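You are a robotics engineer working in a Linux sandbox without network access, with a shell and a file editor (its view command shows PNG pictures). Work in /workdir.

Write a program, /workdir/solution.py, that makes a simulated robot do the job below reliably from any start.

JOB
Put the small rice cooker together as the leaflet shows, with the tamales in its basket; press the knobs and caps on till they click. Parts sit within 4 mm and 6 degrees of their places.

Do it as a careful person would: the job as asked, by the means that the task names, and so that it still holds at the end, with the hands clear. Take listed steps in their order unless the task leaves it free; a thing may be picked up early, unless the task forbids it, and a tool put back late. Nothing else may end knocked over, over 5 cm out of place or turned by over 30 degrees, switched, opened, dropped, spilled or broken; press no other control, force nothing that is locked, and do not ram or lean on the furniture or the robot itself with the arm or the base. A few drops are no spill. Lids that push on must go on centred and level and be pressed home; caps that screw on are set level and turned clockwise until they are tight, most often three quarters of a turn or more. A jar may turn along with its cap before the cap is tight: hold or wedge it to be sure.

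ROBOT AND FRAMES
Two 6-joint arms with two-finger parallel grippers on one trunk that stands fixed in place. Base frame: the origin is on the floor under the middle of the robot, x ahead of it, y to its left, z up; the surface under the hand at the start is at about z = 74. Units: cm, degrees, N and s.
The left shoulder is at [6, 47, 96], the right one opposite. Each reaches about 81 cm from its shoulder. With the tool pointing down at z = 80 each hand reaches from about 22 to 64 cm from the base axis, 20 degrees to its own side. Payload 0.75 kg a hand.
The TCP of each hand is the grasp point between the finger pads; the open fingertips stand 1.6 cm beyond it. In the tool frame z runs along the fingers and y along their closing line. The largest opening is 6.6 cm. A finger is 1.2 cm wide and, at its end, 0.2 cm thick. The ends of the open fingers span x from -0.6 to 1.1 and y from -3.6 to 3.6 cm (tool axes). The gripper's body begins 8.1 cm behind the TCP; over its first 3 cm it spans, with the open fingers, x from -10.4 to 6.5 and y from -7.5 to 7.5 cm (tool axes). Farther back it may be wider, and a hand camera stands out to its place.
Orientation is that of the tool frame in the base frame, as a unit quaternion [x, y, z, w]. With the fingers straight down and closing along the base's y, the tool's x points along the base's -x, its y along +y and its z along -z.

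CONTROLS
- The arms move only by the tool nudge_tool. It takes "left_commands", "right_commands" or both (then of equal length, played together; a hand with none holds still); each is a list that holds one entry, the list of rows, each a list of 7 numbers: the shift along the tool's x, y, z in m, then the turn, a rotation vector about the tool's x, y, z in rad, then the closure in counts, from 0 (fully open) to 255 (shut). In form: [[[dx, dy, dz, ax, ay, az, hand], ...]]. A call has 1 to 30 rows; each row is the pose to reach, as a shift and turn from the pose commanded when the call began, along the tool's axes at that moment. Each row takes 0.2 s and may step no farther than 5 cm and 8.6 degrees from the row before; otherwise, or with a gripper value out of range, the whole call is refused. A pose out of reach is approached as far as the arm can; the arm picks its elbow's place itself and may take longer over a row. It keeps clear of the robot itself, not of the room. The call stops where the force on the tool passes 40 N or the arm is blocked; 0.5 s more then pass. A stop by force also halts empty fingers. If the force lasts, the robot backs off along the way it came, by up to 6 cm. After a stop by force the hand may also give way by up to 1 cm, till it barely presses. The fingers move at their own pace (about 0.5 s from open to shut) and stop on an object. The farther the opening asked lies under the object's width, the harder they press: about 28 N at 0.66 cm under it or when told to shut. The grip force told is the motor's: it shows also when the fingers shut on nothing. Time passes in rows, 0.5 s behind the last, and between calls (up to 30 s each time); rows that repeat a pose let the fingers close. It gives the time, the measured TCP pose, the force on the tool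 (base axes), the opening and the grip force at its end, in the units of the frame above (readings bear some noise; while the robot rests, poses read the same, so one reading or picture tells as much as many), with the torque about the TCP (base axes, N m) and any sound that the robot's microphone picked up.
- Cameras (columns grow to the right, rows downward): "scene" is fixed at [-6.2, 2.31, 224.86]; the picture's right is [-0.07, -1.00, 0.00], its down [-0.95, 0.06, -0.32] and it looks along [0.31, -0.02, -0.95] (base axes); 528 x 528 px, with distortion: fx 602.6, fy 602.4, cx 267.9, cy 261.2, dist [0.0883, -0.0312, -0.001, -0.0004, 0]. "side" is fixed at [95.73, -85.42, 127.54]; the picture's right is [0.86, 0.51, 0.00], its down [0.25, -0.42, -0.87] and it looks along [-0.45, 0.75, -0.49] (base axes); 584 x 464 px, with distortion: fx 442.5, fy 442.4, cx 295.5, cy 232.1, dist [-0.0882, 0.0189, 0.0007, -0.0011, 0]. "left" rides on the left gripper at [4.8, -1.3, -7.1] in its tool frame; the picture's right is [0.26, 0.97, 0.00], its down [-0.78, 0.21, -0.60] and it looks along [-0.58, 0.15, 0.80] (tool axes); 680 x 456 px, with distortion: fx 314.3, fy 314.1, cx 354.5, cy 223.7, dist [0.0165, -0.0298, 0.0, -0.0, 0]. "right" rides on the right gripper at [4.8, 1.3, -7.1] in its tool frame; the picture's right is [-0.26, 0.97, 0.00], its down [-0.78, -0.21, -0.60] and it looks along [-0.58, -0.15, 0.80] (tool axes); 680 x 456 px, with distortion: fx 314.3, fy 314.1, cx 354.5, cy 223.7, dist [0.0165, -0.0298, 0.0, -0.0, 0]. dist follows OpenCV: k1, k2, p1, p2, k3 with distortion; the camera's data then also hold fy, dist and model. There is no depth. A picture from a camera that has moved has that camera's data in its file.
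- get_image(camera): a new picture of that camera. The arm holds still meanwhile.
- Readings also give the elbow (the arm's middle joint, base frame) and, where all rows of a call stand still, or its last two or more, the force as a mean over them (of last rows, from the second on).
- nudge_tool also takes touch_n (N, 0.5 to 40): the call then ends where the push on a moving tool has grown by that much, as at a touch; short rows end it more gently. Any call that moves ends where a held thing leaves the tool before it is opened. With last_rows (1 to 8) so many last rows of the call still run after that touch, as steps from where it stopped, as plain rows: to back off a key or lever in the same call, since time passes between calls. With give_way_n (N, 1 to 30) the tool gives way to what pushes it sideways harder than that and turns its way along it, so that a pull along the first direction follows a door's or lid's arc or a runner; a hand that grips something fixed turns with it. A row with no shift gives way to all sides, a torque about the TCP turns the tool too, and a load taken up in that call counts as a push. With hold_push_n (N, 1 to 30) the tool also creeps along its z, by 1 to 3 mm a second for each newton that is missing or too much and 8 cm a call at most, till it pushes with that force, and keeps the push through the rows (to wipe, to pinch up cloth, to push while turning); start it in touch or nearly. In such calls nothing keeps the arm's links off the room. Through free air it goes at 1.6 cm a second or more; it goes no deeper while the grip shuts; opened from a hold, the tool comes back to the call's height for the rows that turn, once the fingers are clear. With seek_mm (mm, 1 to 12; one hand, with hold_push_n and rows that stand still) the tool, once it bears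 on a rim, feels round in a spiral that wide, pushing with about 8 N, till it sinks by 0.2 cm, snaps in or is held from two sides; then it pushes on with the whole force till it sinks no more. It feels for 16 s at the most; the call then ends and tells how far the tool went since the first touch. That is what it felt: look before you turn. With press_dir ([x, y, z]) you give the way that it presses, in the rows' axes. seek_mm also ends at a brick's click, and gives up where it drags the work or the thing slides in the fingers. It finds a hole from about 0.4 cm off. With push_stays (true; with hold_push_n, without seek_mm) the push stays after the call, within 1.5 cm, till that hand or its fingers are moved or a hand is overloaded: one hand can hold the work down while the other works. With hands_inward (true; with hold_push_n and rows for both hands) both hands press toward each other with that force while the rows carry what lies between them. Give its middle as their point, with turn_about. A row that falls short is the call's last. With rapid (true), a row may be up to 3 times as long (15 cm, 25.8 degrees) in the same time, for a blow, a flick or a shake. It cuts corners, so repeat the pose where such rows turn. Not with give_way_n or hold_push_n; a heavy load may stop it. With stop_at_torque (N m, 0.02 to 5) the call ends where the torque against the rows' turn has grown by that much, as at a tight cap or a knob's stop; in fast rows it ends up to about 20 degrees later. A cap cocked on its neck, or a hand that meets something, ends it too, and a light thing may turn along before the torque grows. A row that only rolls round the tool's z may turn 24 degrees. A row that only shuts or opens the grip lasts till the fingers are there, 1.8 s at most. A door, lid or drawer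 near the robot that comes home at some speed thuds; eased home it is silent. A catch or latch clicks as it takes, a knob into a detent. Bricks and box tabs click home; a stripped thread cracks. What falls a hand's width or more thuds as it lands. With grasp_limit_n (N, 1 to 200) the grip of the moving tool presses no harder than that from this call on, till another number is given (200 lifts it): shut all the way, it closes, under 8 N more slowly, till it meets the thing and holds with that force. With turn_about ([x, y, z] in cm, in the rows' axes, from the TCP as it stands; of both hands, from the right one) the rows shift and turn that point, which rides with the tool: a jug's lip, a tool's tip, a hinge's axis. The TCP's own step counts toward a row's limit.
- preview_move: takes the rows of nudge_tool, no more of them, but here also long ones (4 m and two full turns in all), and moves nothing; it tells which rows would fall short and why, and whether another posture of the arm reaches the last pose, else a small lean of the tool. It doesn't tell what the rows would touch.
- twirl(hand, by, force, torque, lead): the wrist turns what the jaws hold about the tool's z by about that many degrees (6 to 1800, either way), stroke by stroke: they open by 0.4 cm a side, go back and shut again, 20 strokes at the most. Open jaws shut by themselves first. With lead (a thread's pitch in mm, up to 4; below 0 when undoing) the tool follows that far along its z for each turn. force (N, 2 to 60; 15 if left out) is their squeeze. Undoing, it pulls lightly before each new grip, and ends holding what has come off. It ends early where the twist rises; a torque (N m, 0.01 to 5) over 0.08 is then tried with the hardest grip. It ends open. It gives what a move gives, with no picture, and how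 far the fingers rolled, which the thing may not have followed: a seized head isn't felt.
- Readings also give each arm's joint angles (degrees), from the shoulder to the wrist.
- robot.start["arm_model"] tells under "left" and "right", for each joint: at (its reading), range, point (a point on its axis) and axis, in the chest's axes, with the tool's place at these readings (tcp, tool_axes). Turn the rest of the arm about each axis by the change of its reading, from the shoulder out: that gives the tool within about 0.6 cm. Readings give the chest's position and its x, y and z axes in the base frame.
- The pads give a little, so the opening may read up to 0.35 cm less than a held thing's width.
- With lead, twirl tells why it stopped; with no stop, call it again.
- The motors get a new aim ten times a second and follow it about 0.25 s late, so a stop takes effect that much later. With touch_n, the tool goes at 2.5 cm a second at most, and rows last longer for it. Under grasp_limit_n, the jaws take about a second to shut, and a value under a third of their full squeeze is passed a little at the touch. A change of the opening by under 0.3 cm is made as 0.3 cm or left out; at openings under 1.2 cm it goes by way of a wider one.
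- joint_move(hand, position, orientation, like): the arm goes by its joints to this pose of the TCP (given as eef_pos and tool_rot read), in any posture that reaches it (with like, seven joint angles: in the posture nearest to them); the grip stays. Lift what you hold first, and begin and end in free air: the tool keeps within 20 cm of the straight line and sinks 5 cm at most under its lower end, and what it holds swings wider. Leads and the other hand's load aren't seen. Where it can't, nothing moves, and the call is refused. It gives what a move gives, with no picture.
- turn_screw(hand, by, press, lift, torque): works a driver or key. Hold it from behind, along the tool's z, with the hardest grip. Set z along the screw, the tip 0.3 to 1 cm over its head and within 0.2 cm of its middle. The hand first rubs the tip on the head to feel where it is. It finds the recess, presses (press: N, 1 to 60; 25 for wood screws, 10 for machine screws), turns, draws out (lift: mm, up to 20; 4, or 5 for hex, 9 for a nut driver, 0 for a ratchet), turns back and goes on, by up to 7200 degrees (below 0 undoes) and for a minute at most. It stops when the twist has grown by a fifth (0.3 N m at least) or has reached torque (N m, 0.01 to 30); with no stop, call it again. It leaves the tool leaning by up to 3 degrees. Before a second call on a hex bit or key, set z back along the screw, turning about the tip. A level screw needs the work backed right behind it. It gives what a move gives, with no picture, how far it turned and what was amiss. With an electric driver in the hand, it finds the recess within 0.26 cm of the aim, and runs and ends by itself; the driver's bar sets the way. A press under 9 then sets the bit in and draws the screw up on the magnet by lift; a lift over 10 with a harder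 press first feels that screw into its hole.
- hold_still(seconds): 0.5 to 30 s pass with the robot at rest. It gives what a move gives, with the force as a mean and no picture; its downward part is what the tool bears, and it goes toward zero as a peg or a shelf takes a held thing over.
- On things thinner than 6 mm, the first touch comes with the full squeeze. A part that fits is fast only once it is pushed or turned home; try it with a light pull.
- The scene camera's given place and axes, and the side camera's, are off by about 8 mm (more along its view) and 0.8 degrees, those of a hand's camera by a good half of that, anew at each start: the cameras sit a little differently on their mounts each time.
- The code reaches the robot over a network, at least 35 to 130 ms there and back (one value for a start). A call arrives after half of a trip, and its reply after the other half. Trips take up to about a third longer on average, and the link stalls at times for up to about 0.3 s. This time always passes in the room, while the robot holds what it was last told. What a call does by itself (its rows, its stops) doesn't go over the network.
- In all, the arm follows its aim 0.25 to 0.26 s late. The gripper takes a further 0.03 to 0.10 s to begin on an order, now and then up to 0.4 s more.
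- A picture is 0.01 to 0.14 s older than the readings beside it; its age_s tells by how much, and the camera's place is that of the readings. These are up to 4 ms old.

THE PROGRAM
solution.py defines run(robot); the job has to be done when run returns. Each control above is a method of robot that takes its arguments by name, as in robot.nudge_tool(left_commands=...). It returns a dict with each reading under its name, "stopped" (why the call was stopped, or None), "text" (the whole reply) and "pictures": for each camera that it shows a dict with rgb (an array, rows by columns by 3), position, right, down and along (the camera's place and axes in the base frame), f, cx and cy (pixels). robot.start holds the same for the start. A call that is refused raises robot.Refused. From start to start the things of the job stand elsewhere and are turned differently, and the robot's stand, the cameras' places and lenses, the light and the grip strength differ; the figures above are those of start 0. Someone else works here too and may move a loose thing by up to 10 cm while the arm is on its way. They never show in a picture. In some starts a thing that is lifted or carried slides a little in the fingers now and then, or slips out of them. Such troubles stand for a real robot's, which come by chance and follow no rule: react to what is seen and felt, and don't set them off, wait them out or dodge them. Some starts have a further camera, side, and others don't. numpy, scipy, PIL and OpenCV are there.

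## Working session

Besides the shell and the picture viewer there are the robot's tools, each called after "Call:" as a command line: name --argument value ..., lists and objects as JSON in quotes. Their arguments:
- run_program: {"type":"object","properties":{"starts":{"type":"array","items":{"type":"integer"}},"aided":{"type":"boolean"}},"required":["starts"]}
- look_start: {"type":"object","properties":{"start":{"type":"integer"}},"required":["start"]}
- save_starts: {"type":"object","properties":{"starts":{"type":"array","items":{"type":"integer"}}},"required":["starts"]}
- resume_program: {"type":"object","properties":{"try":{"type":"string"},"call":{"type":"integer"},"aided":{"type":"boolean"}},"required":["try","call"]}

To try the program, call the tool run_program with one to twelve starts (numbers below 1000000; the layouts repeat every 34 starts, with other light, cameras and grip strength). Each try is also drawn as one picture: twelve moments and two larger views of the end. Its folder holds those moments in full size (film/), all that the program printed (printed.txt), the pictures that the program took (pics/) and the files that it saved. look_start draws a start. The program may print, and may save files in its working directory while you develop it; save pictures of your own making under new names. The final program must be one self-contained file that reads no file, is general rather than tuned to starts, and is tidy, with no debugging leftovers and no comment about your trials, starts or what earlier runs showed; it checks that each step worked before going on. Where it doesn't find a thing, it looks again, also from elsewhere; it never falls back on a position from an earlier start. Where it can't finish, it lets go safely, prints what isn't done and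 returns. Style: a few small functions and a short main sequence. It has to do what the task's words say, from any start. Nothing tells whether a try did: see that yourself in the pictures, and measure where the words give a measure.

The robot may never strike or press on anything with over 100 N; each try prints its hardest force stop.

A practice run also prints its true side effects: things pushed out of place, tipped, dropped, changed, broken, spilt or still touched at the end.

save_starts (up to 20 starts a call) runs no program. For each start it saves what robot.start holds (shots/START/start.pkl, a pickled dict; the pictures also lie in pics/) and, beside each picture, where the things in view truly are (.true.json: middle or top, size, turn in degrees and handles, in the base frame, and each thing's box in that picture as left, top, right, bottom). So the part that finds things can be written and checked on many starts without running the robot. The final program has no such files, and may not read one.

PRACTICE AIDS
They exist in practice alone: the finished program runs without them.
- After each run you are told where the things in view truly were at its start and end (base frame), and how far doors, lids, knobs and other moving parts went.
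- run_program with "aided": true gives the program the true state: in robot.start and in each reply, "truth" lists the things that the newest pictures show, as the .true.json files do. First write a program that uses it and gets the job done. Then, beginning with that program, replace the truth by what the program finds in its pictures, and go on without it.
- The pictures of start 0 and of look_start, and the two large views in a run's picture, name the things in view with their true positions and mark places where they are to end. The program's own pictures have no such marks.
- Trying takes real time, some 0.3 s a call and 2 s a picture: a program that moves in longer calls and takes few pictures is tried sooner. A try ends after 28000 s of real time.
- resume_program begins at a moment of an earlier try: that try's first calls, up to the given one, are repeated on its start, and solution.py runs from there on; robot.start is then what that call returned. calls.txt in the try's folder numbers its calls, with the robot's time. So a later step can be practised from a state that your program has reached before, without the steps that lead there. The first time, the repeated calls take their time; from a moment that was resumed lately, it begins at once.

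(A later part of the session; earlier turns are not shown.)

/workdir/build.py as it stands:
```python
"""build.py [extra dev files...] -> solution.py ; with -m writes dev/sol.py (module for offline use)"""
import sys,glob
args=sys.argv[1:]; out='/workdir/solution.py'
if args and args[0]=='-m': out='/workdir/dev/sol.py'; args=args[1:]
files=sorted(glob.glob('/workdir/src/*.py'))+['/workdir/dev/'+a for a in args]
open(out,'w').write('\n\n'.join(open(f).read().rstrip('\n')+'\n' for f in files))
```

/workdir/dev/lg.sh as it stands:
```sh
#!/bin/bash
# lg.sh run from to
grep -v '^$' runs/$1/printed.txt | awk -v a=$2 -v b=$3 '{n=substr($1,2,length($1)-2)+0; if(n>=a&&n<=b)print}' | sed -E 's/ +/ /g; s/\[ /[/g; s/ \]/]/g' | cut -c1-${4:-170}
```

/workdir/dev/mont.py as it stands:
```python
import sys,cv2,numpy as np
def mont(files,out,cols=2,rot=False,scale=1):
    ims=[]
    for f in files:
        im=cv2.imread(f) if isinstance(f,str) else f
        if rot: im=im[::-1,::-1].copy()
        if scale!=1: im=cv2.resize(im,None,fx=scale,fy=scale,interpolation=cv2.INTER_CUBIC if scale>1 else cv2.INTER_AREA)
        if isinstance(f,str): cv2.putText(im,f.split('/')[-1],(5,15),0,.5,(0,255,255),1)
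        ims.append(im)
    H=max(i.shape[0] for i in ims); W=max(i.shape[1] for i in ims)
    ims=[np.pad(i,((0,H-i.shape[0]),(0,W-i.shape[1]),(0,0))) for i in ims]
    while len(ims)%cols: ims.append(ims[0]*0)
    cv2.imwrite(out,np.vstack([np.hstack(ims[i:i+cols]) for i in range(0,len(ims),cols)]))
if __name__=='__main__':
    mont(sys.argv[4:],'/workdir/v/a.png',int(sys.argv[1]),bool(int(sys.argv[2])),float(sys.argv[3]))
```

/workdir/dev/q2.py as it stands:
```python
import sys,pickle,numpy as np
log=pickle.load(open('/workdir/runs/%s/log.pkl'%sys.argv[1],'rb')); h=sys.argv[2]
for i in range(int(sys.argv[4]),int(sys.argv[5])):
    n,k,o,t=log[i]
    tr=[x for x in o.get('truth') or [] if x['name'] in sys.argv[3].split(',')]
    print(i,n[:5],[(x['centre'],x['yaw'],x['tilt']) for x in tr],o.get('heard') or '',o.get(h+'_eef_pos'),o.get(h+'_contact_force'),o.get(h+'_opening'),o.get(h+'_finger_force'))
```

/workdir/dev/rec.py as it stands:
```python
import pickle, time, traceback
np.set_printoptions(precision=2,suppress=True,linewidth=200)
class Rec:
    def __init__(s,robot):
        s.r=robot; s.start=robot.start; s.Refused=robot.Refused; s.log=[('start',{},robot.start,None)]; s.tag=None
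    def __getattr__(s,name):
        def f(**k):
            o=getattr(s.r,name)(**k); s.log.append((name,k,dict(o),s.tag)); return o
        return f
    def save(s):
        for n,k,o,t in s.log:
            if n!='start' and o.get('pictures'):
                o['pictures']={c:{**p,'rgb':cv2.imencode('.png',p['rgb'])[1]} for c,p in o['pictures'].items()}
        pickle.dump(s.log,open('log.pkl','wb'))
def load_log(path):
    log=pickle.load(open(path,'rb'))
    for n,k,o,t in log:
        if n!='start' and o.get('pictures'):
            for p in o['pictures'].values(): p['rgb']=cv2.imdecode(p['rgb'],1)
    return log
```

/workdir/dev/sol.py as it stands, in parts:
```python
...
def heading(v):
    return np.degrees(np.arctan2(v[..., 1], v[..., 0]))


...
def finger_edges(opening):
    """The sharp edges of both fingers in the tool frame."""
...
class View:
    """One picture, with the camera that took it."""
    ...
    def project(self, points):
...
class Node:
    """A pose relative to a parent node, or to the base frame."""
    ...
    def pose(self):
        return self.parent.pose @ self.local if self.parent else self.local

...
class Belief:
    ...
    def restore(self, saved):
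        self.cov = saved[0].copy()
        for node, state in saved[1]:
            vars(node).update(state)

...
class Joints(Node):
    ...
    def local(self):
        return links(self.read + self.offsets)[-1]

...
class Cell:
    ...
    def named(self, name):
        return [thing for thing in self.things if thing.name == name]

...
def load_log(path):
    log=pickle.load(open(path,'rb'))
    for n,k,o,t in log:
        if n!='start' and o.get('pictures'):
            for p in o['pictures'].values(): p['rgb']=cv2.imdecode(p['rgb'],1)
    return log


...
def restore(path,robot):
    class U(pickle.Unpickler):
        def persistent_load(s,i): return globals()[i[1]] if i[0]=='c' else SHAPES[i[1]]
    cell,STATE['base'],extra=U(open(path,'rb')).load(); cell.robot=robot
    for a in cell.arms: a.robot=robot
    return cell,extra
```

```bash
cd /workdir; dev/lg.sh 012_start9 110 202 | grep -v ' held ' ; python dev/q2.py 012_start9 right 'steamer basket,small inner pot' 123 134
```

```text
[110] placed pot 0.72 off [-0.08 0.3 -0.11] t0.7 y0.0 | err [0.19 -0. -0.21] T0 z4.0
[110] checkpoint 3 t=179
[110] plan basket right 0.0 True tilt 20.0 lean 0.0 -0.0
[114] pick basket 0.76 | err [0.5 0.29 0.01] T0
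[116] pick basket 0.68 | err [0.5 0.29 -0.] T0
[117] grip 0.29 29.9 [0.09 0.11 -0.12]
[124] over basket 0.67 off [0.16 -0.37 2.97] t2.0 y0.2 | err [-0.22 -0.92 0.23] T6 z10.3 hand [0.16 -0.12 -0.16] [0.3 4.5 -0.2]
[127] over basket 0.64 off [0.2 0.19 2.02] t0.6 y0.2 | err [-0.15 -0.89 0.18] T5 z9.6 hand [0.18 -0.13 -0.11] [0.4 4.9 -0.4]
[129] entry basket 0.00 off [-0.06 -0.06 0.73] t0.1 y0.4 hand [0.18 -0.13 -0.11] [0.4 4.9 -0.4]
[130] probe 0.55 basket 0.00 off [-0.08 0.06 0.72] t0.4 y-0.2 hand [0.18 -0.13 -0.11] [0.4 4.9 -0.4]
[133] over basket 0.62 off [0.19 0.24 2.71] t1.1 y0.0 | err [-0.11 -0.96 0.17] T5 z10.4 hand [0.17 -0.16 -0.04] [1.1 5.5 -0.7]
[136] over basket 0.65 off [0.03 0.02 2.03] t0.3 y-0.3 | err [-0.11 -0.94 0.19] T6 z9.6 hand [0.16 -0.19 -0.01] [1. 5.5 -0.5]
[137] entry basket 0.00 off [-0.05 0.05 1.25] t0.1 y-0.2 hand [0.16 -0.19 -0.01] [1. 5.5 -0.5]
[138] probe 0.37 basket 0.00 off [-0.14 0.12 0.59] t0.6 y0.1 hand [0.16 -0.19 -0.01] [1. 5.5 -0.5]
[141] over basket 0.64 off [0.2 -0.03 2.86] t1.3 y0.1 | err [-0.06 -0.95 0.12] T4 z10.7 hand [0.17 -0.21 -0.01] [1.1 6.2 -0.6]
[144] over basket 0.67 off [0.06 -0.08 2.01] t0.5 y-0.5 | err [-0.11 -1.05 0.17] T5 z9.7 hand [0.17 -0.21 -0.] [1.1 6.3 -0.4]
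[146] entry basket 0.00 off [0.04 -0.03 0.89] t0.5 y0.2 hand [0.17 -0.21 -0.] [1.1 6.3 -0.4]
[147] probe 0.53 basket 0.00 off [-0.17 0.01 0.66] t0.7 y-0.0 hand [0.17 -0.21 -0.] [1.1 6.3 -0.4]
[150] over basket 0.65 off [0.05 -0.06 2.81] t0.7 y0.6 | err [-0.01 -0.92 0.07] T4 z10.8 hand [0.19 -0.24 -0.03] [0.9 6.4 -1.]
[153] over basket 0.66 off [-0.11 0. 2.15] t0.7 y-0.2 | err [-0.04 -0.92 0.11] T5 z9.9 hand [0.2 -0.24 -0.03] [0.7 6.3 -1.]
[154] entry basket 0.00 off [-0.01 -0.01 1.01] t0.2 y0.4 hand [0.2 -0.24 -0.03] [0.7 6.3 -1.]
[155] probe 0.47 basket 0.00 off [-0.1 0.02 0.62] t0.1 y0.2 hand [0.2 -0.24 -0.03] [0.7 6.3 -1.]
[158] over basket 0.66 off [0.05 -0.07 2.45] t0.4 y0.1 | err [-0. -0.83 0.11] T4 z10.3 hand [0.21 -0.26 -0.03] [0.7 6. -1.3]
[161] over basket 0.65 off [-0.1 -0. 2.43] t0.6 y-0.1 | err [-0.03 -0.81 0.09] T5 z10.3 hand [0.22 -0.27 -0.03] [0.5 5.9 -1.3]
[163] entry basket 0.00 off [-0.12 -0.13 0.9] t0.2 y0.1 hand [0.22 -0.27 -0.03] [0.5 5.9 -1.3]
[164] probe 0.45 basket 0.00 off [-0.07 0.09 0.64] t0.4 y0.1 hand [0.22 -0.27 -0.03] [0.5 5.9 -1.3]
[165] TROUBLE the basket does not go in
[173] plan basket right 0.05 True tilt 35.0 lean 0.0 0.0
[178] pick basket 0.56 | err [-0.01 -0.49 0.26] T0
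[181] pick basket 0.54 | err [-0.03 -0.46 0.3] T0
[184] grip 0.3 29.4 [-0.18 -0.19 0.12]
[191] over basket 0.69 off [-0.15 0.07 2.75] t1.1 y0.4 | err [-0.13 -0.12 0.21] T3 z10.8 hand [-0.08 -0.22 0.08] [0.3 1.2 -0.7]
[194] over basket 0.65 off [-0.15 0.09 2.13] t1.0 y1.0 | err [-0.09 -0.17 0.09] T2 z10.2 hand [-0.11 -0.21 0.21] [-0.4 0.2 -1.6]
[196] entry basket 0.00 off [0.03 -0.26 0.63] t0.6 y-0.6 hand [-0.11 -0.21 0.21] [-0.4 0.2 -1.6]
[197] probe 0.04 basket 0.00 off [0.1 0.02 0.14] t0.3 y-0.1 hand [-0.11 -0.21 0.21] [-0.4 0.2 -1.6]
[198] down basket 0.00 off [-0.02 0.1 0.22] t0.2 y-0.1 hand [-0.11 -0.21 0.21] [-0.4 0.2 -1.6]
[202] placed basket 0.59 off [0.08 0.13 -0.02] t1.0 y1.1 | err [-0.14 -0.06 0.04] T0 z8.6
[202] checkpoint 4 t=296
[202] plan tamale left 2.28 True tilt 35.0 lean 14.0 0.8
123 get_i [([51.5, -0.3, 82.7], -174.0, 0), ([51.4, 0.4, 91.9], -83.0, 6)]  None None None None
124 get_i [([51.5, -0.3, 82.7], -174.0, 0), ([51.4, 0.4, 91.9], -83.0, 6)]  None None None None
125 nudge [([51.5, -0.3, 82.7], -174.0, 0), ([51.8, 0.4, 91.0], -83.0, 5)]  [43.5, 0.05, 92.32] [2.8, 0.6, 1.7] 0.29 29.9
126 get_i [([51.5, -0.3, 82.7], -174.0, 0), ([51.8, 0.4, 91.0], -83.0, 5)]  None None None None
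127 get_i [([51.5, -0.3, 82.7], -174.0, 0), ([51.8, 0.4, 91.0], -83.0, 5)]  None None None None
128 nudge [([51.5, -0.3, 82.7], -174.0, 0), ([51.6, 0.7, 90.2], -84.0, 6)]  [43.3, 0.31, 91.67] [2.7, 0.7, 2.3] 0.29 29.6
129 nudge [([51.5, -0.4, 82.7], -174.0, 0), ([51.6, 0.7, 89.8], -83.0, 6)]  [43.24, 0.2, 91.06] [2.8, 4.5, 3.3] 0.27 29.5
130 nudge [([51.5, -0.4, 82.7], -174.0, 0), ([51.7, 0.7, 89.8], -84.0, 6)]  [43.35, 0.29, 91.04] [-1.9, -1.2, 4.2] 0.27 29.9
131 nudge [([51.5, -0.4, 82.7], -174.0, 0), ([51.8, 0.4, 91.7], -83.0, 5)]  [43.52, 0.05, 93.05] [-0.6, -0.1, -6.9] 0.29 30.0
132 get_i [([51.5, -0.4, 82.7], -174.0, 0), ([51.8, 0.4, 91.7], -83.0, 5)]  None None None None
133 get_i [([51.5, -0.4, 82.7], -174.0, 0), ([51.8, 0.4, 91.7], -83.0, 5)]  None None None None
```

```bash
cd /workdir; dev/lg.sh 012_start18 84 290 | grep -vE ' (held|pick) ' 
```

```text
[91] grip 0.26 33.1 [0.15 0.04 0.08]
[98] over pot 0.67 off [-0.05 0.04 10.7] t0.8 y0.0 | err [0.1 0.25 -0.] T0 z14.6 hand [0.11 -0.14 -0.03] [2.1 0.7 1.2]
[101] over pot 0.62 off [0.08 0.07 9.15] t1.3 y0.0 | err [0.11 0.26 0.05] T1 z12.9 hand [0.15 -0.12 -0.04] [2.4 -0.2 2.]
[102] entry pot 0.00 off [0.04 0.1 8.21] t0.5 y0.0 hand [0.15 -0.12 -0.04] [2.4 -0.2 2.]
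[103] probe 0.08 pot 0.00 off [0.06 -0.03 6.97] t0.3 y0.0 hand [0.15 -0.12 -0.04] [2.4 -0.2 2.]
[104] down pot 0.00 off [0.01 -0.03 0.46] t0.1 y0.0 hand [0.15 -0.12 -0.04] [2.4 -0.2 2.]
[108] placed pot 0.66 off [0.12 -0.07 -0.02] t0.6 y0.0 | err [0.02 0.08 -0.12] T0 z4.0
[108] checkpoint 3 t=170
[108] plan basket right 0.09 True tilt 40.0 lean 0.0 0.0
[112] TROUBLE the basket is not where it was
[116] search basket 2 0.58
[116] plan basket right 0.08 True tilt 40.0 lean 0.0 0.0
[124] grip 0.35 33.1 [-0.05 -0.04 -0.08]
[131] over basket 0.71 off [0.33 0.24 3.42] t0.2 y-0.1 | err [0.31 0.13 0.18] T1 z11.8 hand [-0.03 0.11 0.14] [2. -0.1 3.2]
[134] over basket 0.70 off [-0.15 0.04 2.15] t0.4 y0.0 | err [0.2 0.21 0.21] T1 z10.4 hand [-0.05 0.11 0.13] [2. -0.3 3.]
[136] entry basket 0.00 off [-0.02 -0.14 0.9] t0.9 y-0.4 hand [-0.05 0.11 0.13] [2. -0.3 3.]
[137] probe 0.14 basket 0.00 off [-0.06 0.06 0.2] t0.7 y0.3 hand [-0.05 0.11 0.13] [2. -0.3 3.]
[138] down basket 0.00 off [-0.07 0.13 0.25] t0.4 y0.0 hand [-0.05 0.11 0.13] [2. -0.3 3.]
[142] placed basket 0.69 off [-0.08 -0.18 0.19] t1.0 y1.7 | err [-0.04 0.04 0.25] T0 z8.6
[142] checkpoint 4 t=222
[142] plan tamale left 1.34 True tilt 25.0 lean 7.0 0.2
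[150] grip 2.66 6.8 [0.14 -0.14 0.04]
[158] over tamale 0.61 off [-0.02 0.08 3.26] t7.0 y-0.2 | err [0.06 -0.02 -0.14] T7 z4.1 hand [-0.07 -0.01 0.13] [0.2 -1.4 0.]
[161] over tamale 0.62 off [0.23 0.12 1.94] t6.9 y-0.5 | err [0.11 -0.06 -0.16] T8 z2.8 hand [-0.07 -0.01 0.15] [0.4 -1.3 0.]
[163] entry tamale 0.00 off [-0.16 0.16 0.29] t7.3 y0.4 hand [-0.07 -0.01 0.15] [0.4 -1.3 0.]
[164] probe 0.05 tamale 0.00 off [-0.03 0.15 0.18] t7.6 y0.2 hand [-0.07 -0.01 0.15] [0.4 -1.3 0.]
[168] placed tamale 0.59 off [-0.18 0.03 -0.03] t1.9 y-0.3 | err [-0.05 -0. -0.32] T0 z1.2
[168] checkpoint 5 t=259
[168] plan tamale left 1.43 True tilt 5.0 lean 0.0 0.6
[177] grip 2.66 5.9 [-0.1 0.07 -0.07]
[184] over tamale 0.63 off [-0.02 -0.25 3.57] t0.9 y-0.0 | err [-0.17 -0. -0.04] T1 z4.5 hand [0.08 -0. 0.01] [-0.1 -1.4 -0.3]
[187] over tamale 0.61 off [-0.06 0. 2.3] t0.2 y0.1 | err [-0.2 0.03 -0.01] T1 z3.2 hand [0.08 -0. 0.02] [-0.1 -1.7 -0.3]
[188] entry tamale 0.00 off [0.07 -0.06 0.94] t0.1 y-0.2 hand [0.08 -0. 0.02] [-0.1 -1.7 -0.3]
[189] probe -0.07 tamale 0.00 off [0.09 -0.07 0.43] t0.5 y0.2 hand [0.08 -0. 0.02] [-0.1 -1.7 -0.3]
[193] placed tamale 0.66 off [-0.07 -0.04 0.28] t0.4 y0.1 | err [-0.14 0.14 -0.03] T0 z1.2
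[193] checkpoint 6 t=296
[193] plan tamale left 1.31 True tilt 10.0 lean 0.0 0.2
[201] grip 2.69 4.3 [-0.18 0.04 -0.11]
[208] over tamale 0.64 off [0.22 -0.47 3.41] t1.1 y0.5 | err [-0.01 0.2 -0.19] T1 z4.5 hand [-0.02 -0.01 0.09] [0.3 -1.2 0.2]
[211] over tamale 0.61 off [0.05 0.32 1.84] t0.2 y0.1 | err [-0.02 0.08 -0.16] T1 z2.9 hand [-0.02 -0.01 0.12] [0.6 -1.3 0.3]
[213] entry tamale 0.00 off [0. -0.07 0.43] t0.4 y-0.2 hand [-0.02 -0.01 0.12] [0.6 -1.3 0.3]
[214] probe 0.04 tamale 0.00 off [-0.08 0.19 0.08] t0.5 y0.2 hand [-0.02 -0.01 0.12] [0.6 -1.3 0.3]
[218] placed tamale 0.68 off [0.07 0.09 0.04] t2.1 y-0.7 | err [-0.01 -0.04 -0.26] T0 z1.2
[218] checkpoint 7 t=331
[218] plan inner lid right 0.38 True tilt 50.0 lean 0.0 0.0
[222] TROUBLE the inner lid is not where it was
[226] search inner lid 2 0.57
[226] plan inner lid right 0.21 True tilt 50.0 lean 0.0 0.0
[234] grip 1.22 32.9 [-0.16 -0.05 -0.09]
[241] over inner lid 0.70 off [-0.18 -0.23 4.03] t0.5 y0.0 | err [0.3 0.57 0.31] T1 z7.9 hand [-0.01 0.14 0.05] [-0.1 0.2 0.1]
[244] over inner lid 0.71 off [-0.17 0.15 2.16] t0.4 y0.0 | err [0.28 0.68 0.34] T0 z6.0 hand [-0.02 0.19 0.06] [-0. 0.2 -0.]
[246] entry inner lid 0.00 off [-0.05 0.07 0.93] t0.3 y0.0 hand [-0.02 0.19 0.06] [-0. 0.2 -0.]
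[247] probe 0.54 inner lid 0.00 off [-0.12 0.09 0.66] t0.8 y0.0 hand [-0.02 0.19 0.06] [-0. 0.2 -0.]
[250] over inner lid 0.68 off [0.16 -0.24 1.86] t1.7 y0.0 | err [0.07 0.71 0.24] T8 z4.4 hand [-0.05 0.19 0.13] [-0.5 0.3 -0.7]
[253] over inner lid 0.69 off [0.12 -0.19 2.35] t5.9 y0.0 | err [0.02 0.71 0.32] T6 z5.1 hand [-0.02 0.21 0.05] [-0.9 6.2 -1.5]
[254] entry inner lid 0.00 off [0.06 -0.01 1.25] t0.2 y0.0 hand [-0.02 0.21 0.05] [-0.9 6.2 -1.5]
[255] probe 1.11 inner lid 0.00 off [-0.06 0.24 1.23] t1.2 y0.0 hand [-0.02 0.21 0.05] [-0.9 6.2 -1.5]
[258] over inner lid 0.70 off [-0.05 -0.42 1.82] t2.9 y0.0 | err [0.01 0.77 0.4] T3 z5.1 hand [-0.05 0.21 0.08] [-0.9 7.6 -1.5]
[261] over inner lid 0.70 off [0.04 0.14 2.11] t0.3 y0.0 | err [-0.01 0.87 0.49] T0 z5.8 hand [-0.05 0.21 0.09] [-1.3 7.6 -1.8]
[262] entry inner lid 0.00 off [-0.07 -0.02 1.89] t0.5 y0.0 hand [-0.05 0.21 0.09] [-1.3 7.6 -1.8]
[263] probe 0.90 inner lid 0.00 off [-0.18 0.11 1.02] t1.1 y0.0 hand [-0.05 0.21 0.09] [-1.3 7.6 -1.8]
[266] over inner lid 0.69 off [0.32 -0.28 1.59] t4.5 y0.0 | err [-0.07 0.84 0.46] T5 z4.6 hand [-0.07 0.21 0.1] [-1.7 10.6 -2.3]
[269] over inner lid 0.68 off [-0. 0.16 2.15] t0.2 y0.0 | err [-0.07 0.83 0.53] T0 z5.8 hand [-0.07 0.21 0.11] [-2.1 10.6 -2.6]
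[271] entry inner lid 0.00 off [-0.05 -0.02 1.22] t0.2 y0.0 hand [-0.07 0.21 0.11] [-2.1 10.6 -2.6]
[272] probe 0.95 inner lid 0.00 off [-0.21 0.15 1.07] t1.4 y0.0 hand [-0.07 0.21 0.11] [-2.1 10.6 -2.6]
[275] over inner lid 0.69 off [0.58 -0.09 1.34] t4.6 y0.0 | err [0.13 0.79 0.52] T5 z4.3 hand [-0.08 0.22 0.14] [-1.9 13.4 -2.6]
[278] over inner lid 0.70 off [-0.15 -0.11 2.19] t0.5 y0.0 | err [0.06 0.76 0.57] T0 z5.9 hand [-0.09 0.22 0.13] [-1.9 13.5 -2.6]
[278] TROUBLE the right arm cannot reach there
```

```bash
cd /workdir; python dev/mont.py 1 0 1 runs/012_start9/d127_over.jpg runs/012_start18/d142_placed.jpg runs/012_start18/d244_over.jpg;  python dev/q2.py 012_start18 right 'steamer basket' 110 143 | cut -c1-70 | awk 'NR%3==0'; python dev/q2.py 012_start18 right 'steamer basket,inner lid,small cooker body' 236 250 | cut -c1-130
```

```text
112 get_i [([56.9, -18.5, 76.9], -172.0, 0)]  None None None None
115 nudge [([56.9, -18.5, 76.9], -172.0, 0)]  [52.08, -42.22, 102.15] 
118 nudge [([56.9, -18.5, 76.9], -172.0, 0)]  [48.81, -19.71, 82.03] [
121 nudge [([56.9, -18.5, 76.9], -172.0, 0)]  [51.13, -22.74, 78.53] [
124 nudge [([56.9, -18.2, 77.0], -170.0, 0)]  [51.05, -22.77, 78.74] [
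127 nudge [([56.3, -18.1, 96.5], -171.0, 0)]  [50.21, -22.85, 98.43] [
130 get_i [([49.9, 7.3, 92.4], -96.0, 1)]  None None None None
133 get_i [([49.8, 7.7, 91.1], -96.0, 1)]  None None None None
136 nudge [([49.7, 7.6, 89.9], -96.0, 1)]  [52.83, 0.6, 91.07] [-8.1, 
139 nudge [([49.9, 7.7, 89.1], -96.0, 0)]  [53.02, 0.72, 90.44] [-0.7,
142 get_i [([49.9, 7.7, 89.1], -96.0, 0)]  None None None None
236 get_i [([47.4, 8.1, 79.7], -90.0, 0), ([49.7, 7.8, 89.1], -95.0, 0), ([43.8, -28.0, 78.5], -86.0, 1)]  None None None None
237 nudge [([47.4, 8.1, 79.7], -90.0, 0), ([49.7, 7.8, 89.1], -95.0, 0), ([41.8, -1.9, 114.4], -145.0, 0)]  [42.03, -0.87, 114.21]
238 nudge [([47.4, 8.1, 79.7], -90.0, 0), ([49.7, 7.8, 89.1], -95.0, 0), ([49.1, 7.4, 97.1], -145.0, 0)]  [49.09, 8.53, 96.88] [-9
239 nudge [([47.4, 8.1, 79.7], -90.0, 0), ([49.7, 7.8, 89.1], -95.0, 0), ([49.1, 7.4, 97.2], -145.0, 1)]  [49.11, 8.58, 96.92] [-9
240 get_i [([47.4, 8.1, 79.7], -90.0, 0), ([49.7, 7.8, 89.1], -95.0, 0), ([49.1, 7.4, 97.2], -145.0, 1)]  None None None None
241 get_i [([47.4, 8.1, 79.7], -90.0, 0), ([49.7, 7.8, 89.1], -95.0, 0), ([49.1, 7.4, 97.2], -145.0, 1)]  None None None None
242 nudge [([47.4, 8.1, 79.7], -90.0, 0), ([49.7, 7.8, 89.1], -95.0, 0), ([49.5, 7.3, 95.3], -145.0, 0)]  [49.52, 8.46, 95.06] [1.
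243 get_i [([47.4, 8.1, 79.7], -90.0, 0), ([49.7, 7.8, 89.1], -95.0, 0), ([49.5, 7.3, 95.3], -145.0, 0)]  None None None None
244 get_i [([47.4, 8.1, 79.7], -90.0, 0), ([49.7, 7.8, 89.1], -95.0, 0), ([49.5, 7.3, 95.3], -145.0, 0)]  None None None None
245 nudge [([47.4, 8.1, 79.7], -90.0, 0), ([49.7, 7.8, 89.1], -95.0, 0), ([49.3, 7.3, 94.3], -145.0, 0)]  [49.33, 8.4, 94.06] [0.6
246 nudge [([47.4, 8.1, 79.7], -90.0, 0), ([49.7, 7.8, 89.1], -95.0, 0), ([49.5, 7.2, 94.1], -145.0, 1)]  [49.44, 8.37, 93.82] [3.
247 nudge [([47.4, 8.1, 79.7], -90.0, 0), ([49.7, 7.8, 89.1], -94.0, 0), ([49.5, 7.3, 93.8], -145.0, 5)]  [49.42, 8.44, 93.53] [6.
248 nudge [([47.4, 8.1, 79.7], -90.0, 0), ([49.7, 7.8, 89.1], -95.0, 0), ([49.4, 7.0, 95.1], -145.0, 8)]  [49.33, 8.03, 94.79] [0.
249 get_i [([47.4, 8.1, 79.7], -90.0, 0), ([49.7, 7.8, 89.1], -95.0, 0), ([49.4, 7.0, 95.1], -145.0, 8)]  None None None None
```

View /workdir/v/a.png

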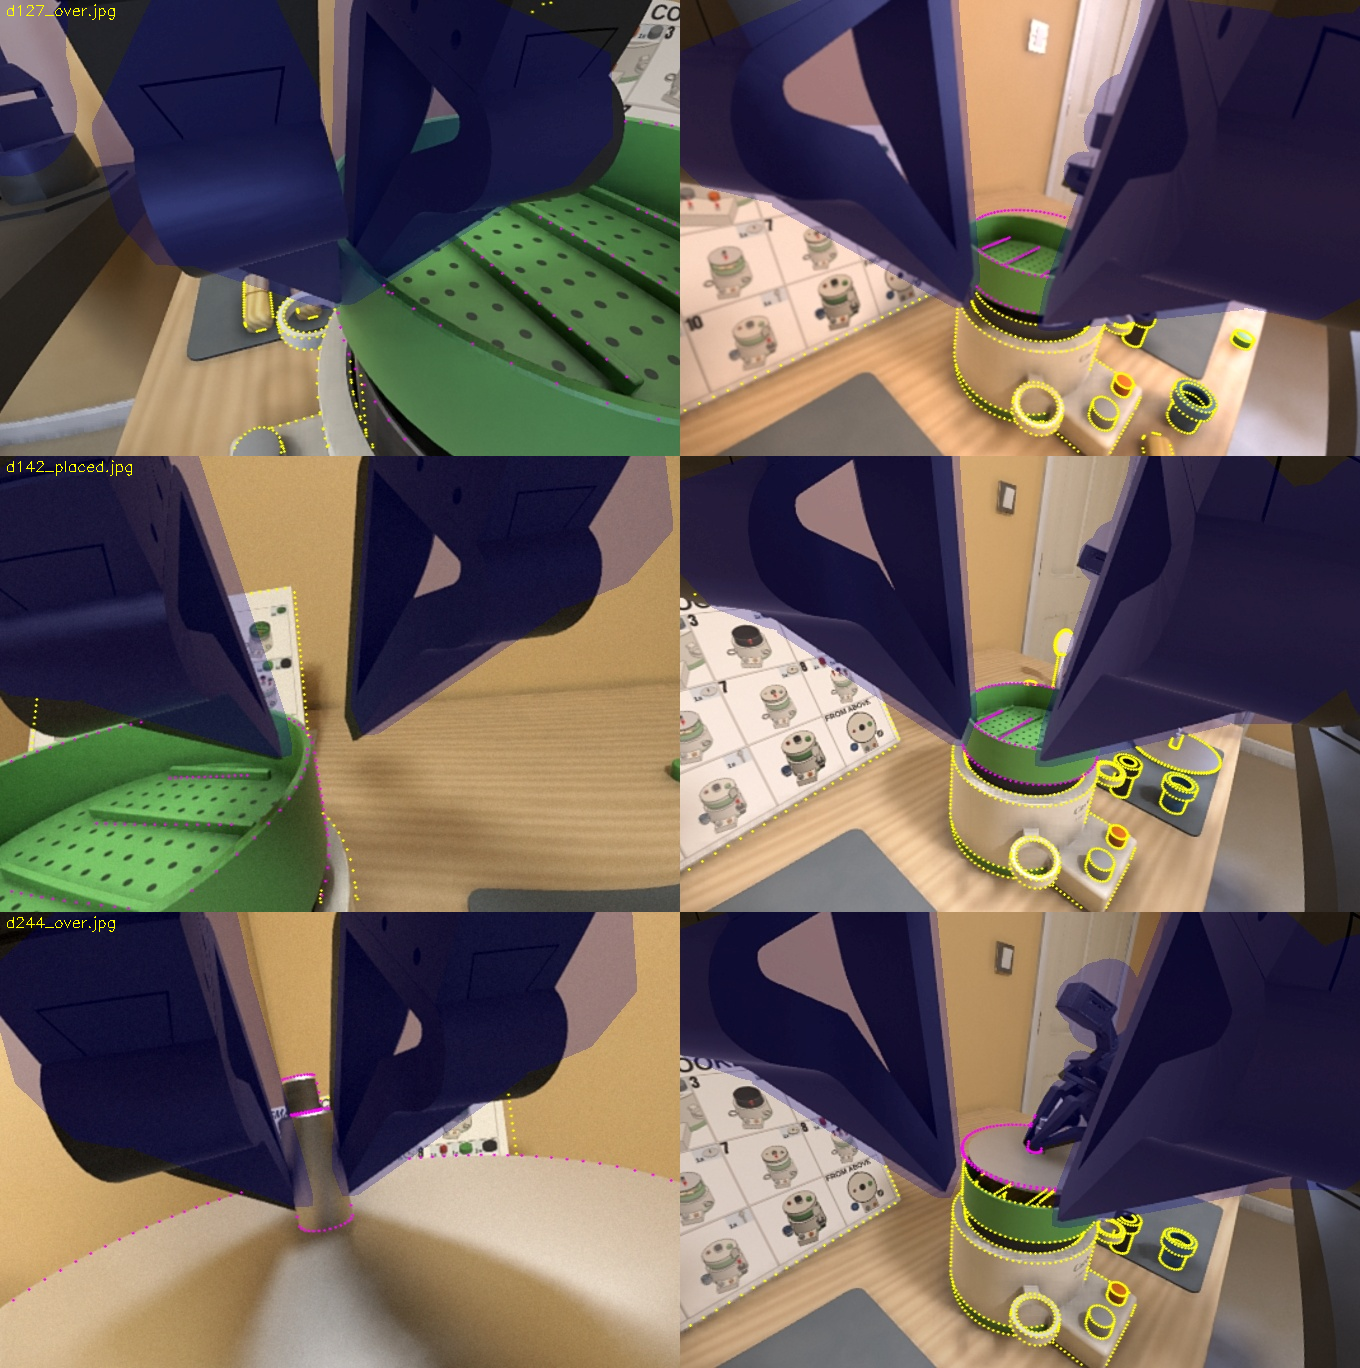

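```bash
cd /workdir; python build.py -m rec.py dbg.py; cat > dev/q4.py <<'E'
import sys; sys.path.insert(0,'/workdir/dev')
from sol import *
for k in sys.argv[2:]:
    cell,_=restore('/workdir/runs/%s/ck_%s.pkl'%(sys.argv[1],k),None)
    print(k,*['%s j%s b%s cam%s%s'%(a.name[0],a.joints.offsets,a.base.local[:3,3]-a.shoulder[:3,3],a.camera.local[:3,3],np.degrees(Rotation.from_matrix(a.camera.local[:3,:3]).as_rotvec()).round(1)) for a in cell.arms[1:]], 'basket yaw %.1f body %.1f'%(heading(cell.named('basket')[0].pose[:3,0]),heading(cell.named('body')[0].pose[:3,0])))
E
python dev/q4.py 012_start18 0 1 2 3 4 5 6 7;python dev/q4.py 012_start9 0 1 2 3 4 5 6 7 8 9; dev/lg.sh 012_start18 108 128;  python dev/mont.py 2 0 1 runs/012_start18/d112_pick.jpg runs/012_start18/d12[0-9]_pick.jpg runs/012_start18/d12[0-9]_held.jpg runs/012_start9/d116_pick.jpg runs/012_start9/d119_held.jpg
```

```text
0 r j[-0.69  0.66 -0.22  3.07 -0.93 -0.87] b[-0.13 -0.59  1.66] cam[ 4.95  1.21 -6.71][-25.  -33.2 101. ] basket yaw 7.4 body -89.9
1 r j[-0.77  0.64 -0.21  3.07 -0.93 -0.88] b[-0.19 -0.52  1.63] cam[ 4.95  1.21 -6.71][-25.  -33.2 101. ] basket yaw 7.4 body -89.8
2 r j[-0.74  0.64 -0.2   3.07 -0.94 -0.86] b[-0.17 -0.54  1.63] cam[ 4.95  1.21 -6.71][-25.  -33.2 101. ] basket yaw 7.4 body -90.0
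3 r j[-0.73  0.48  0.21  3.11 -1.27 -0.91] b[-0.13 -0.59  1.64] cam[ 4.95  1.21 -6.71][-25.1 -33.2 101. ] basket yaw 7.4 body -90.1
4 r j[-0.54  0.68  0.29  3.08 -1.51 -0.85] b[-0.1  -0.65  1.79] cam[ 4.95  1.22 -6.72][-25.  -33.2 101. ] basket yaw 92.1 body -89.6
5 r j[-0.52  0.67  0.45  3.06 -1.65 -0.81] b[-0.06 -0.64  1.84] cam[ 4.95  1.21 -6.72][-25.  -33.2 101. ] basket yaw 92.4 body -89.8
6 r j[-0.5   0.63  0.55  3.07 -1.7  -0.8 ] b[-0.03 -0.66  1.86] cam[ 4.95  1.21 -6.73][-25.  -33.2 101. ] basket yaw 91.9 body -90.1
7 r j[-0.49  0.62  0.64  3.07 -1.76 -0.78] b[-0.   -0.67  1.9 ] cam[ 4.95  1.21 -6.73][-25.  -33.2 101. ] basket yaw 92.1 body -89.9
0 r j[-0.58  0.7  -0.46  2.51  1.16  1.95] b[ 0.2  -0.24  0.73] cam[ 4.68  1.26 -7.23][-26.3 -32.6 100. ] basket yaw 93.0 body -87.6
1 r j[-0.56  0.62 -1.06  2.41  1.85  2.04] b[ 0.23 -0.09  0.31] cam[ 4.67  1.26 -7.25][-26.3 -32.5 100. ] basket yaw 92.9 body -87.5
2 r j[-0.57  0.63 -1.07  2.4   1.85  2.05] b[ 0.23 -0.1   0.32] cam[ 4.67  1.26 -7.25][-26.3 -32.5 100. ] basket yaw 92.9 body -87.7
3 r j[-0.57  0.58 -1.02  2.4   1.84  2.07] b[ 0.22 -0.13  0.3 ] cam[ 4.67  1.26 -7.25][-26.3 -32.5 100. ] basket yaw 92.9 body -87.6
4 r j[-0.56  0.79 -1.11  2.36  1.79  2.17] b[ 0.12 -0.2   0.38] cam[ 4.68  1.25 -7.26][-26.3 -32.4 100. ] basket yaw 93.3 body -87.8
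5 r j[-0.59  0.72 -1.13  2.37  1.86  2.15] b[ 0.12 -0.19  0.31] cam[ 4.68  1.25 -7.26][-26.3 -32.4 100. ] basket yaw 93.5 body -87.7
6 r j[-0.59  0.73 -1.1   2.36  1.83  2.16] b[ 0.14 -0.19  0.34] cam[ 4.68  1.25 -7.26][-26.3 -32.4 100. ] basket yaw 93.7 body -87.6
7 r j[-0.56  0.75 -1.11  2.36  1.84  2.18] b[ 0.15 -0.2   0.35] cam[ 4.67  1.25 -7.26][-26.3 -32.4 100. ] basket yaw 94.0 body -87.3
8 r j[-0.59  0.78 -1.08  2.38  1.72  2.16] b[ 0.11 -0.23  0.4 ] cam[ 4.68  1.25 -7.26][-26.3 -32.4 100. ] basket yaw 93.7 body -87.6
9 r j[-0.58  0.75 -1.09  2.39  1.75  2.17] b[ 0.11 -0.25  0.37] cam[ 4.68  1.25 -7.27][-26.3 -32.4 100. ] basket yaw 94.0 body -87.3
[108] placed pot 0.66 off [0.12 -0.07 -0.02] t0.6 y0.0 | err [0.02 0.08 -0.12] T0 z4.0
[108] checkpoint 3 t=170
[108] plan basket right 0.09 True tilt 40.0 lean 0.0 0.0
[112] pick basket 0.29 | err [0.39 0.28 -0.11] T0
[112] TROUBLE the basket is not where it was
[116] search basket 2 0.58
[116] plan basket right 0.08 True tilt 40.0 lean 0.0 0.0
[119] pick basket 0.48 | err [0.26 -0.33 0.21] T0
[122] pick basket 0.48 | err [0.1 -0.12 0.24] T0
[124] grip 0.35 33.1 [-0.05 -0.04 -0.08]
[126] held basket 0.58 | err [0.56 -0.98 0.12] T1 hand [-0.02 0.11 0.07] [2.7 -0.4 3.2]
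```

View /workdir/v/a.png

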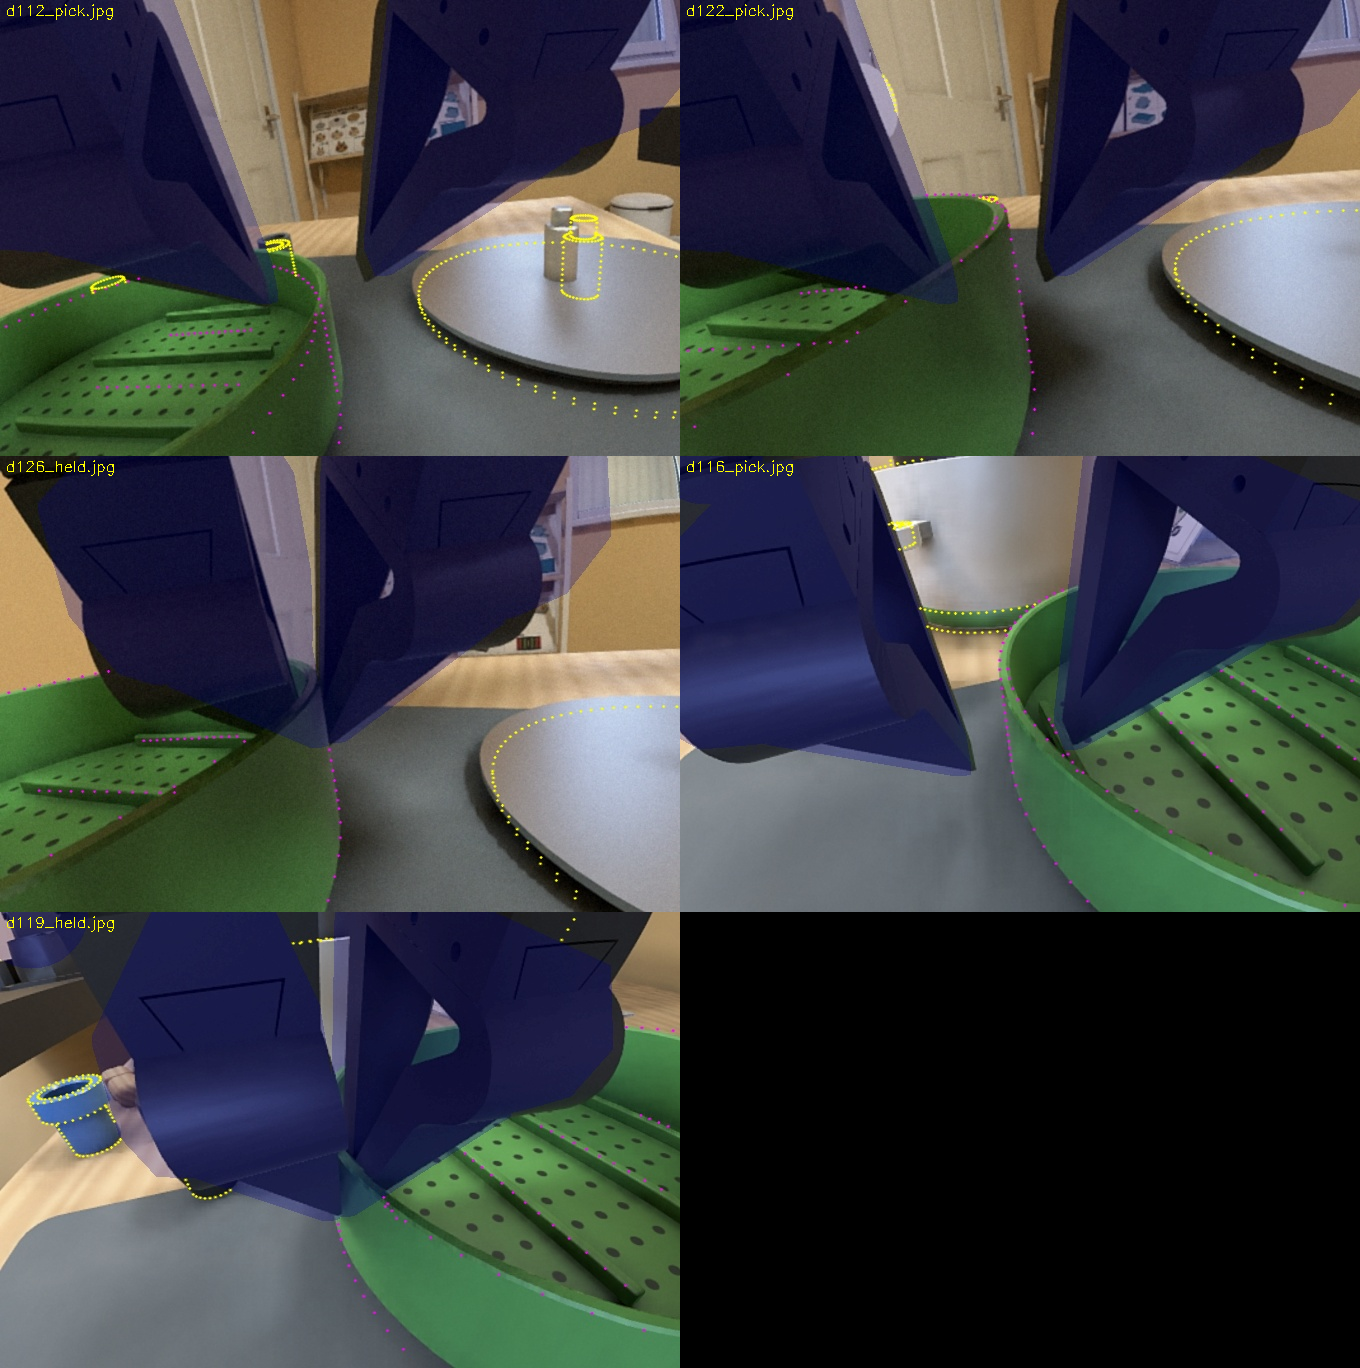

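```bash
cd /workdir; cat > dev/q5.py <<'E'
import sys; sys.path.insert(0,'/workdir/dev')
from sol import *
out=[]
for run,name in [('012_start18','right'),('012_start9','right'),('012_start1','left'),('012_start0','left')]:
    log=load_log('/workdir/runs/%s/log.pkl'%run)
    cell,_=restore('/workdir/runs/%s/ck_0.pkl'%run,None); arm=[a for a in cell.arms if a.name==name][0]
    pics=[o['pictures'][name] for n,k,o,t in log[:38] if n=='get_image' and k['camera']==name]
    mean=np.mean([p['rgb'] for p in pics],0)
    v=View({**pics[0],'rgb':mean.astype(np.uint8)},Node(arm.camera.local))
    im=(255*(mean/255)**0.7).astype(np.uint8)[:,:,::-1]; S=2
    im=cv2.resize(im,None,fx=S,fy=S,interpolation=cv2.INTER_CUBIC)
    for p in v.project(finger_edges(6.59).edges[:,:3]): cv2.circle(im,tuple(np.int32((p*S+0.5)*16)),20,(0,0,255),-1,cv2.LINE_AA,4)
    out.append(im[::-1,::-1][200:680,:])
cv2.imwrite('/workdir/v/a.png',np.vstack(out[:3]))
E
python dev/q5.py
```

```text
(no output)
```

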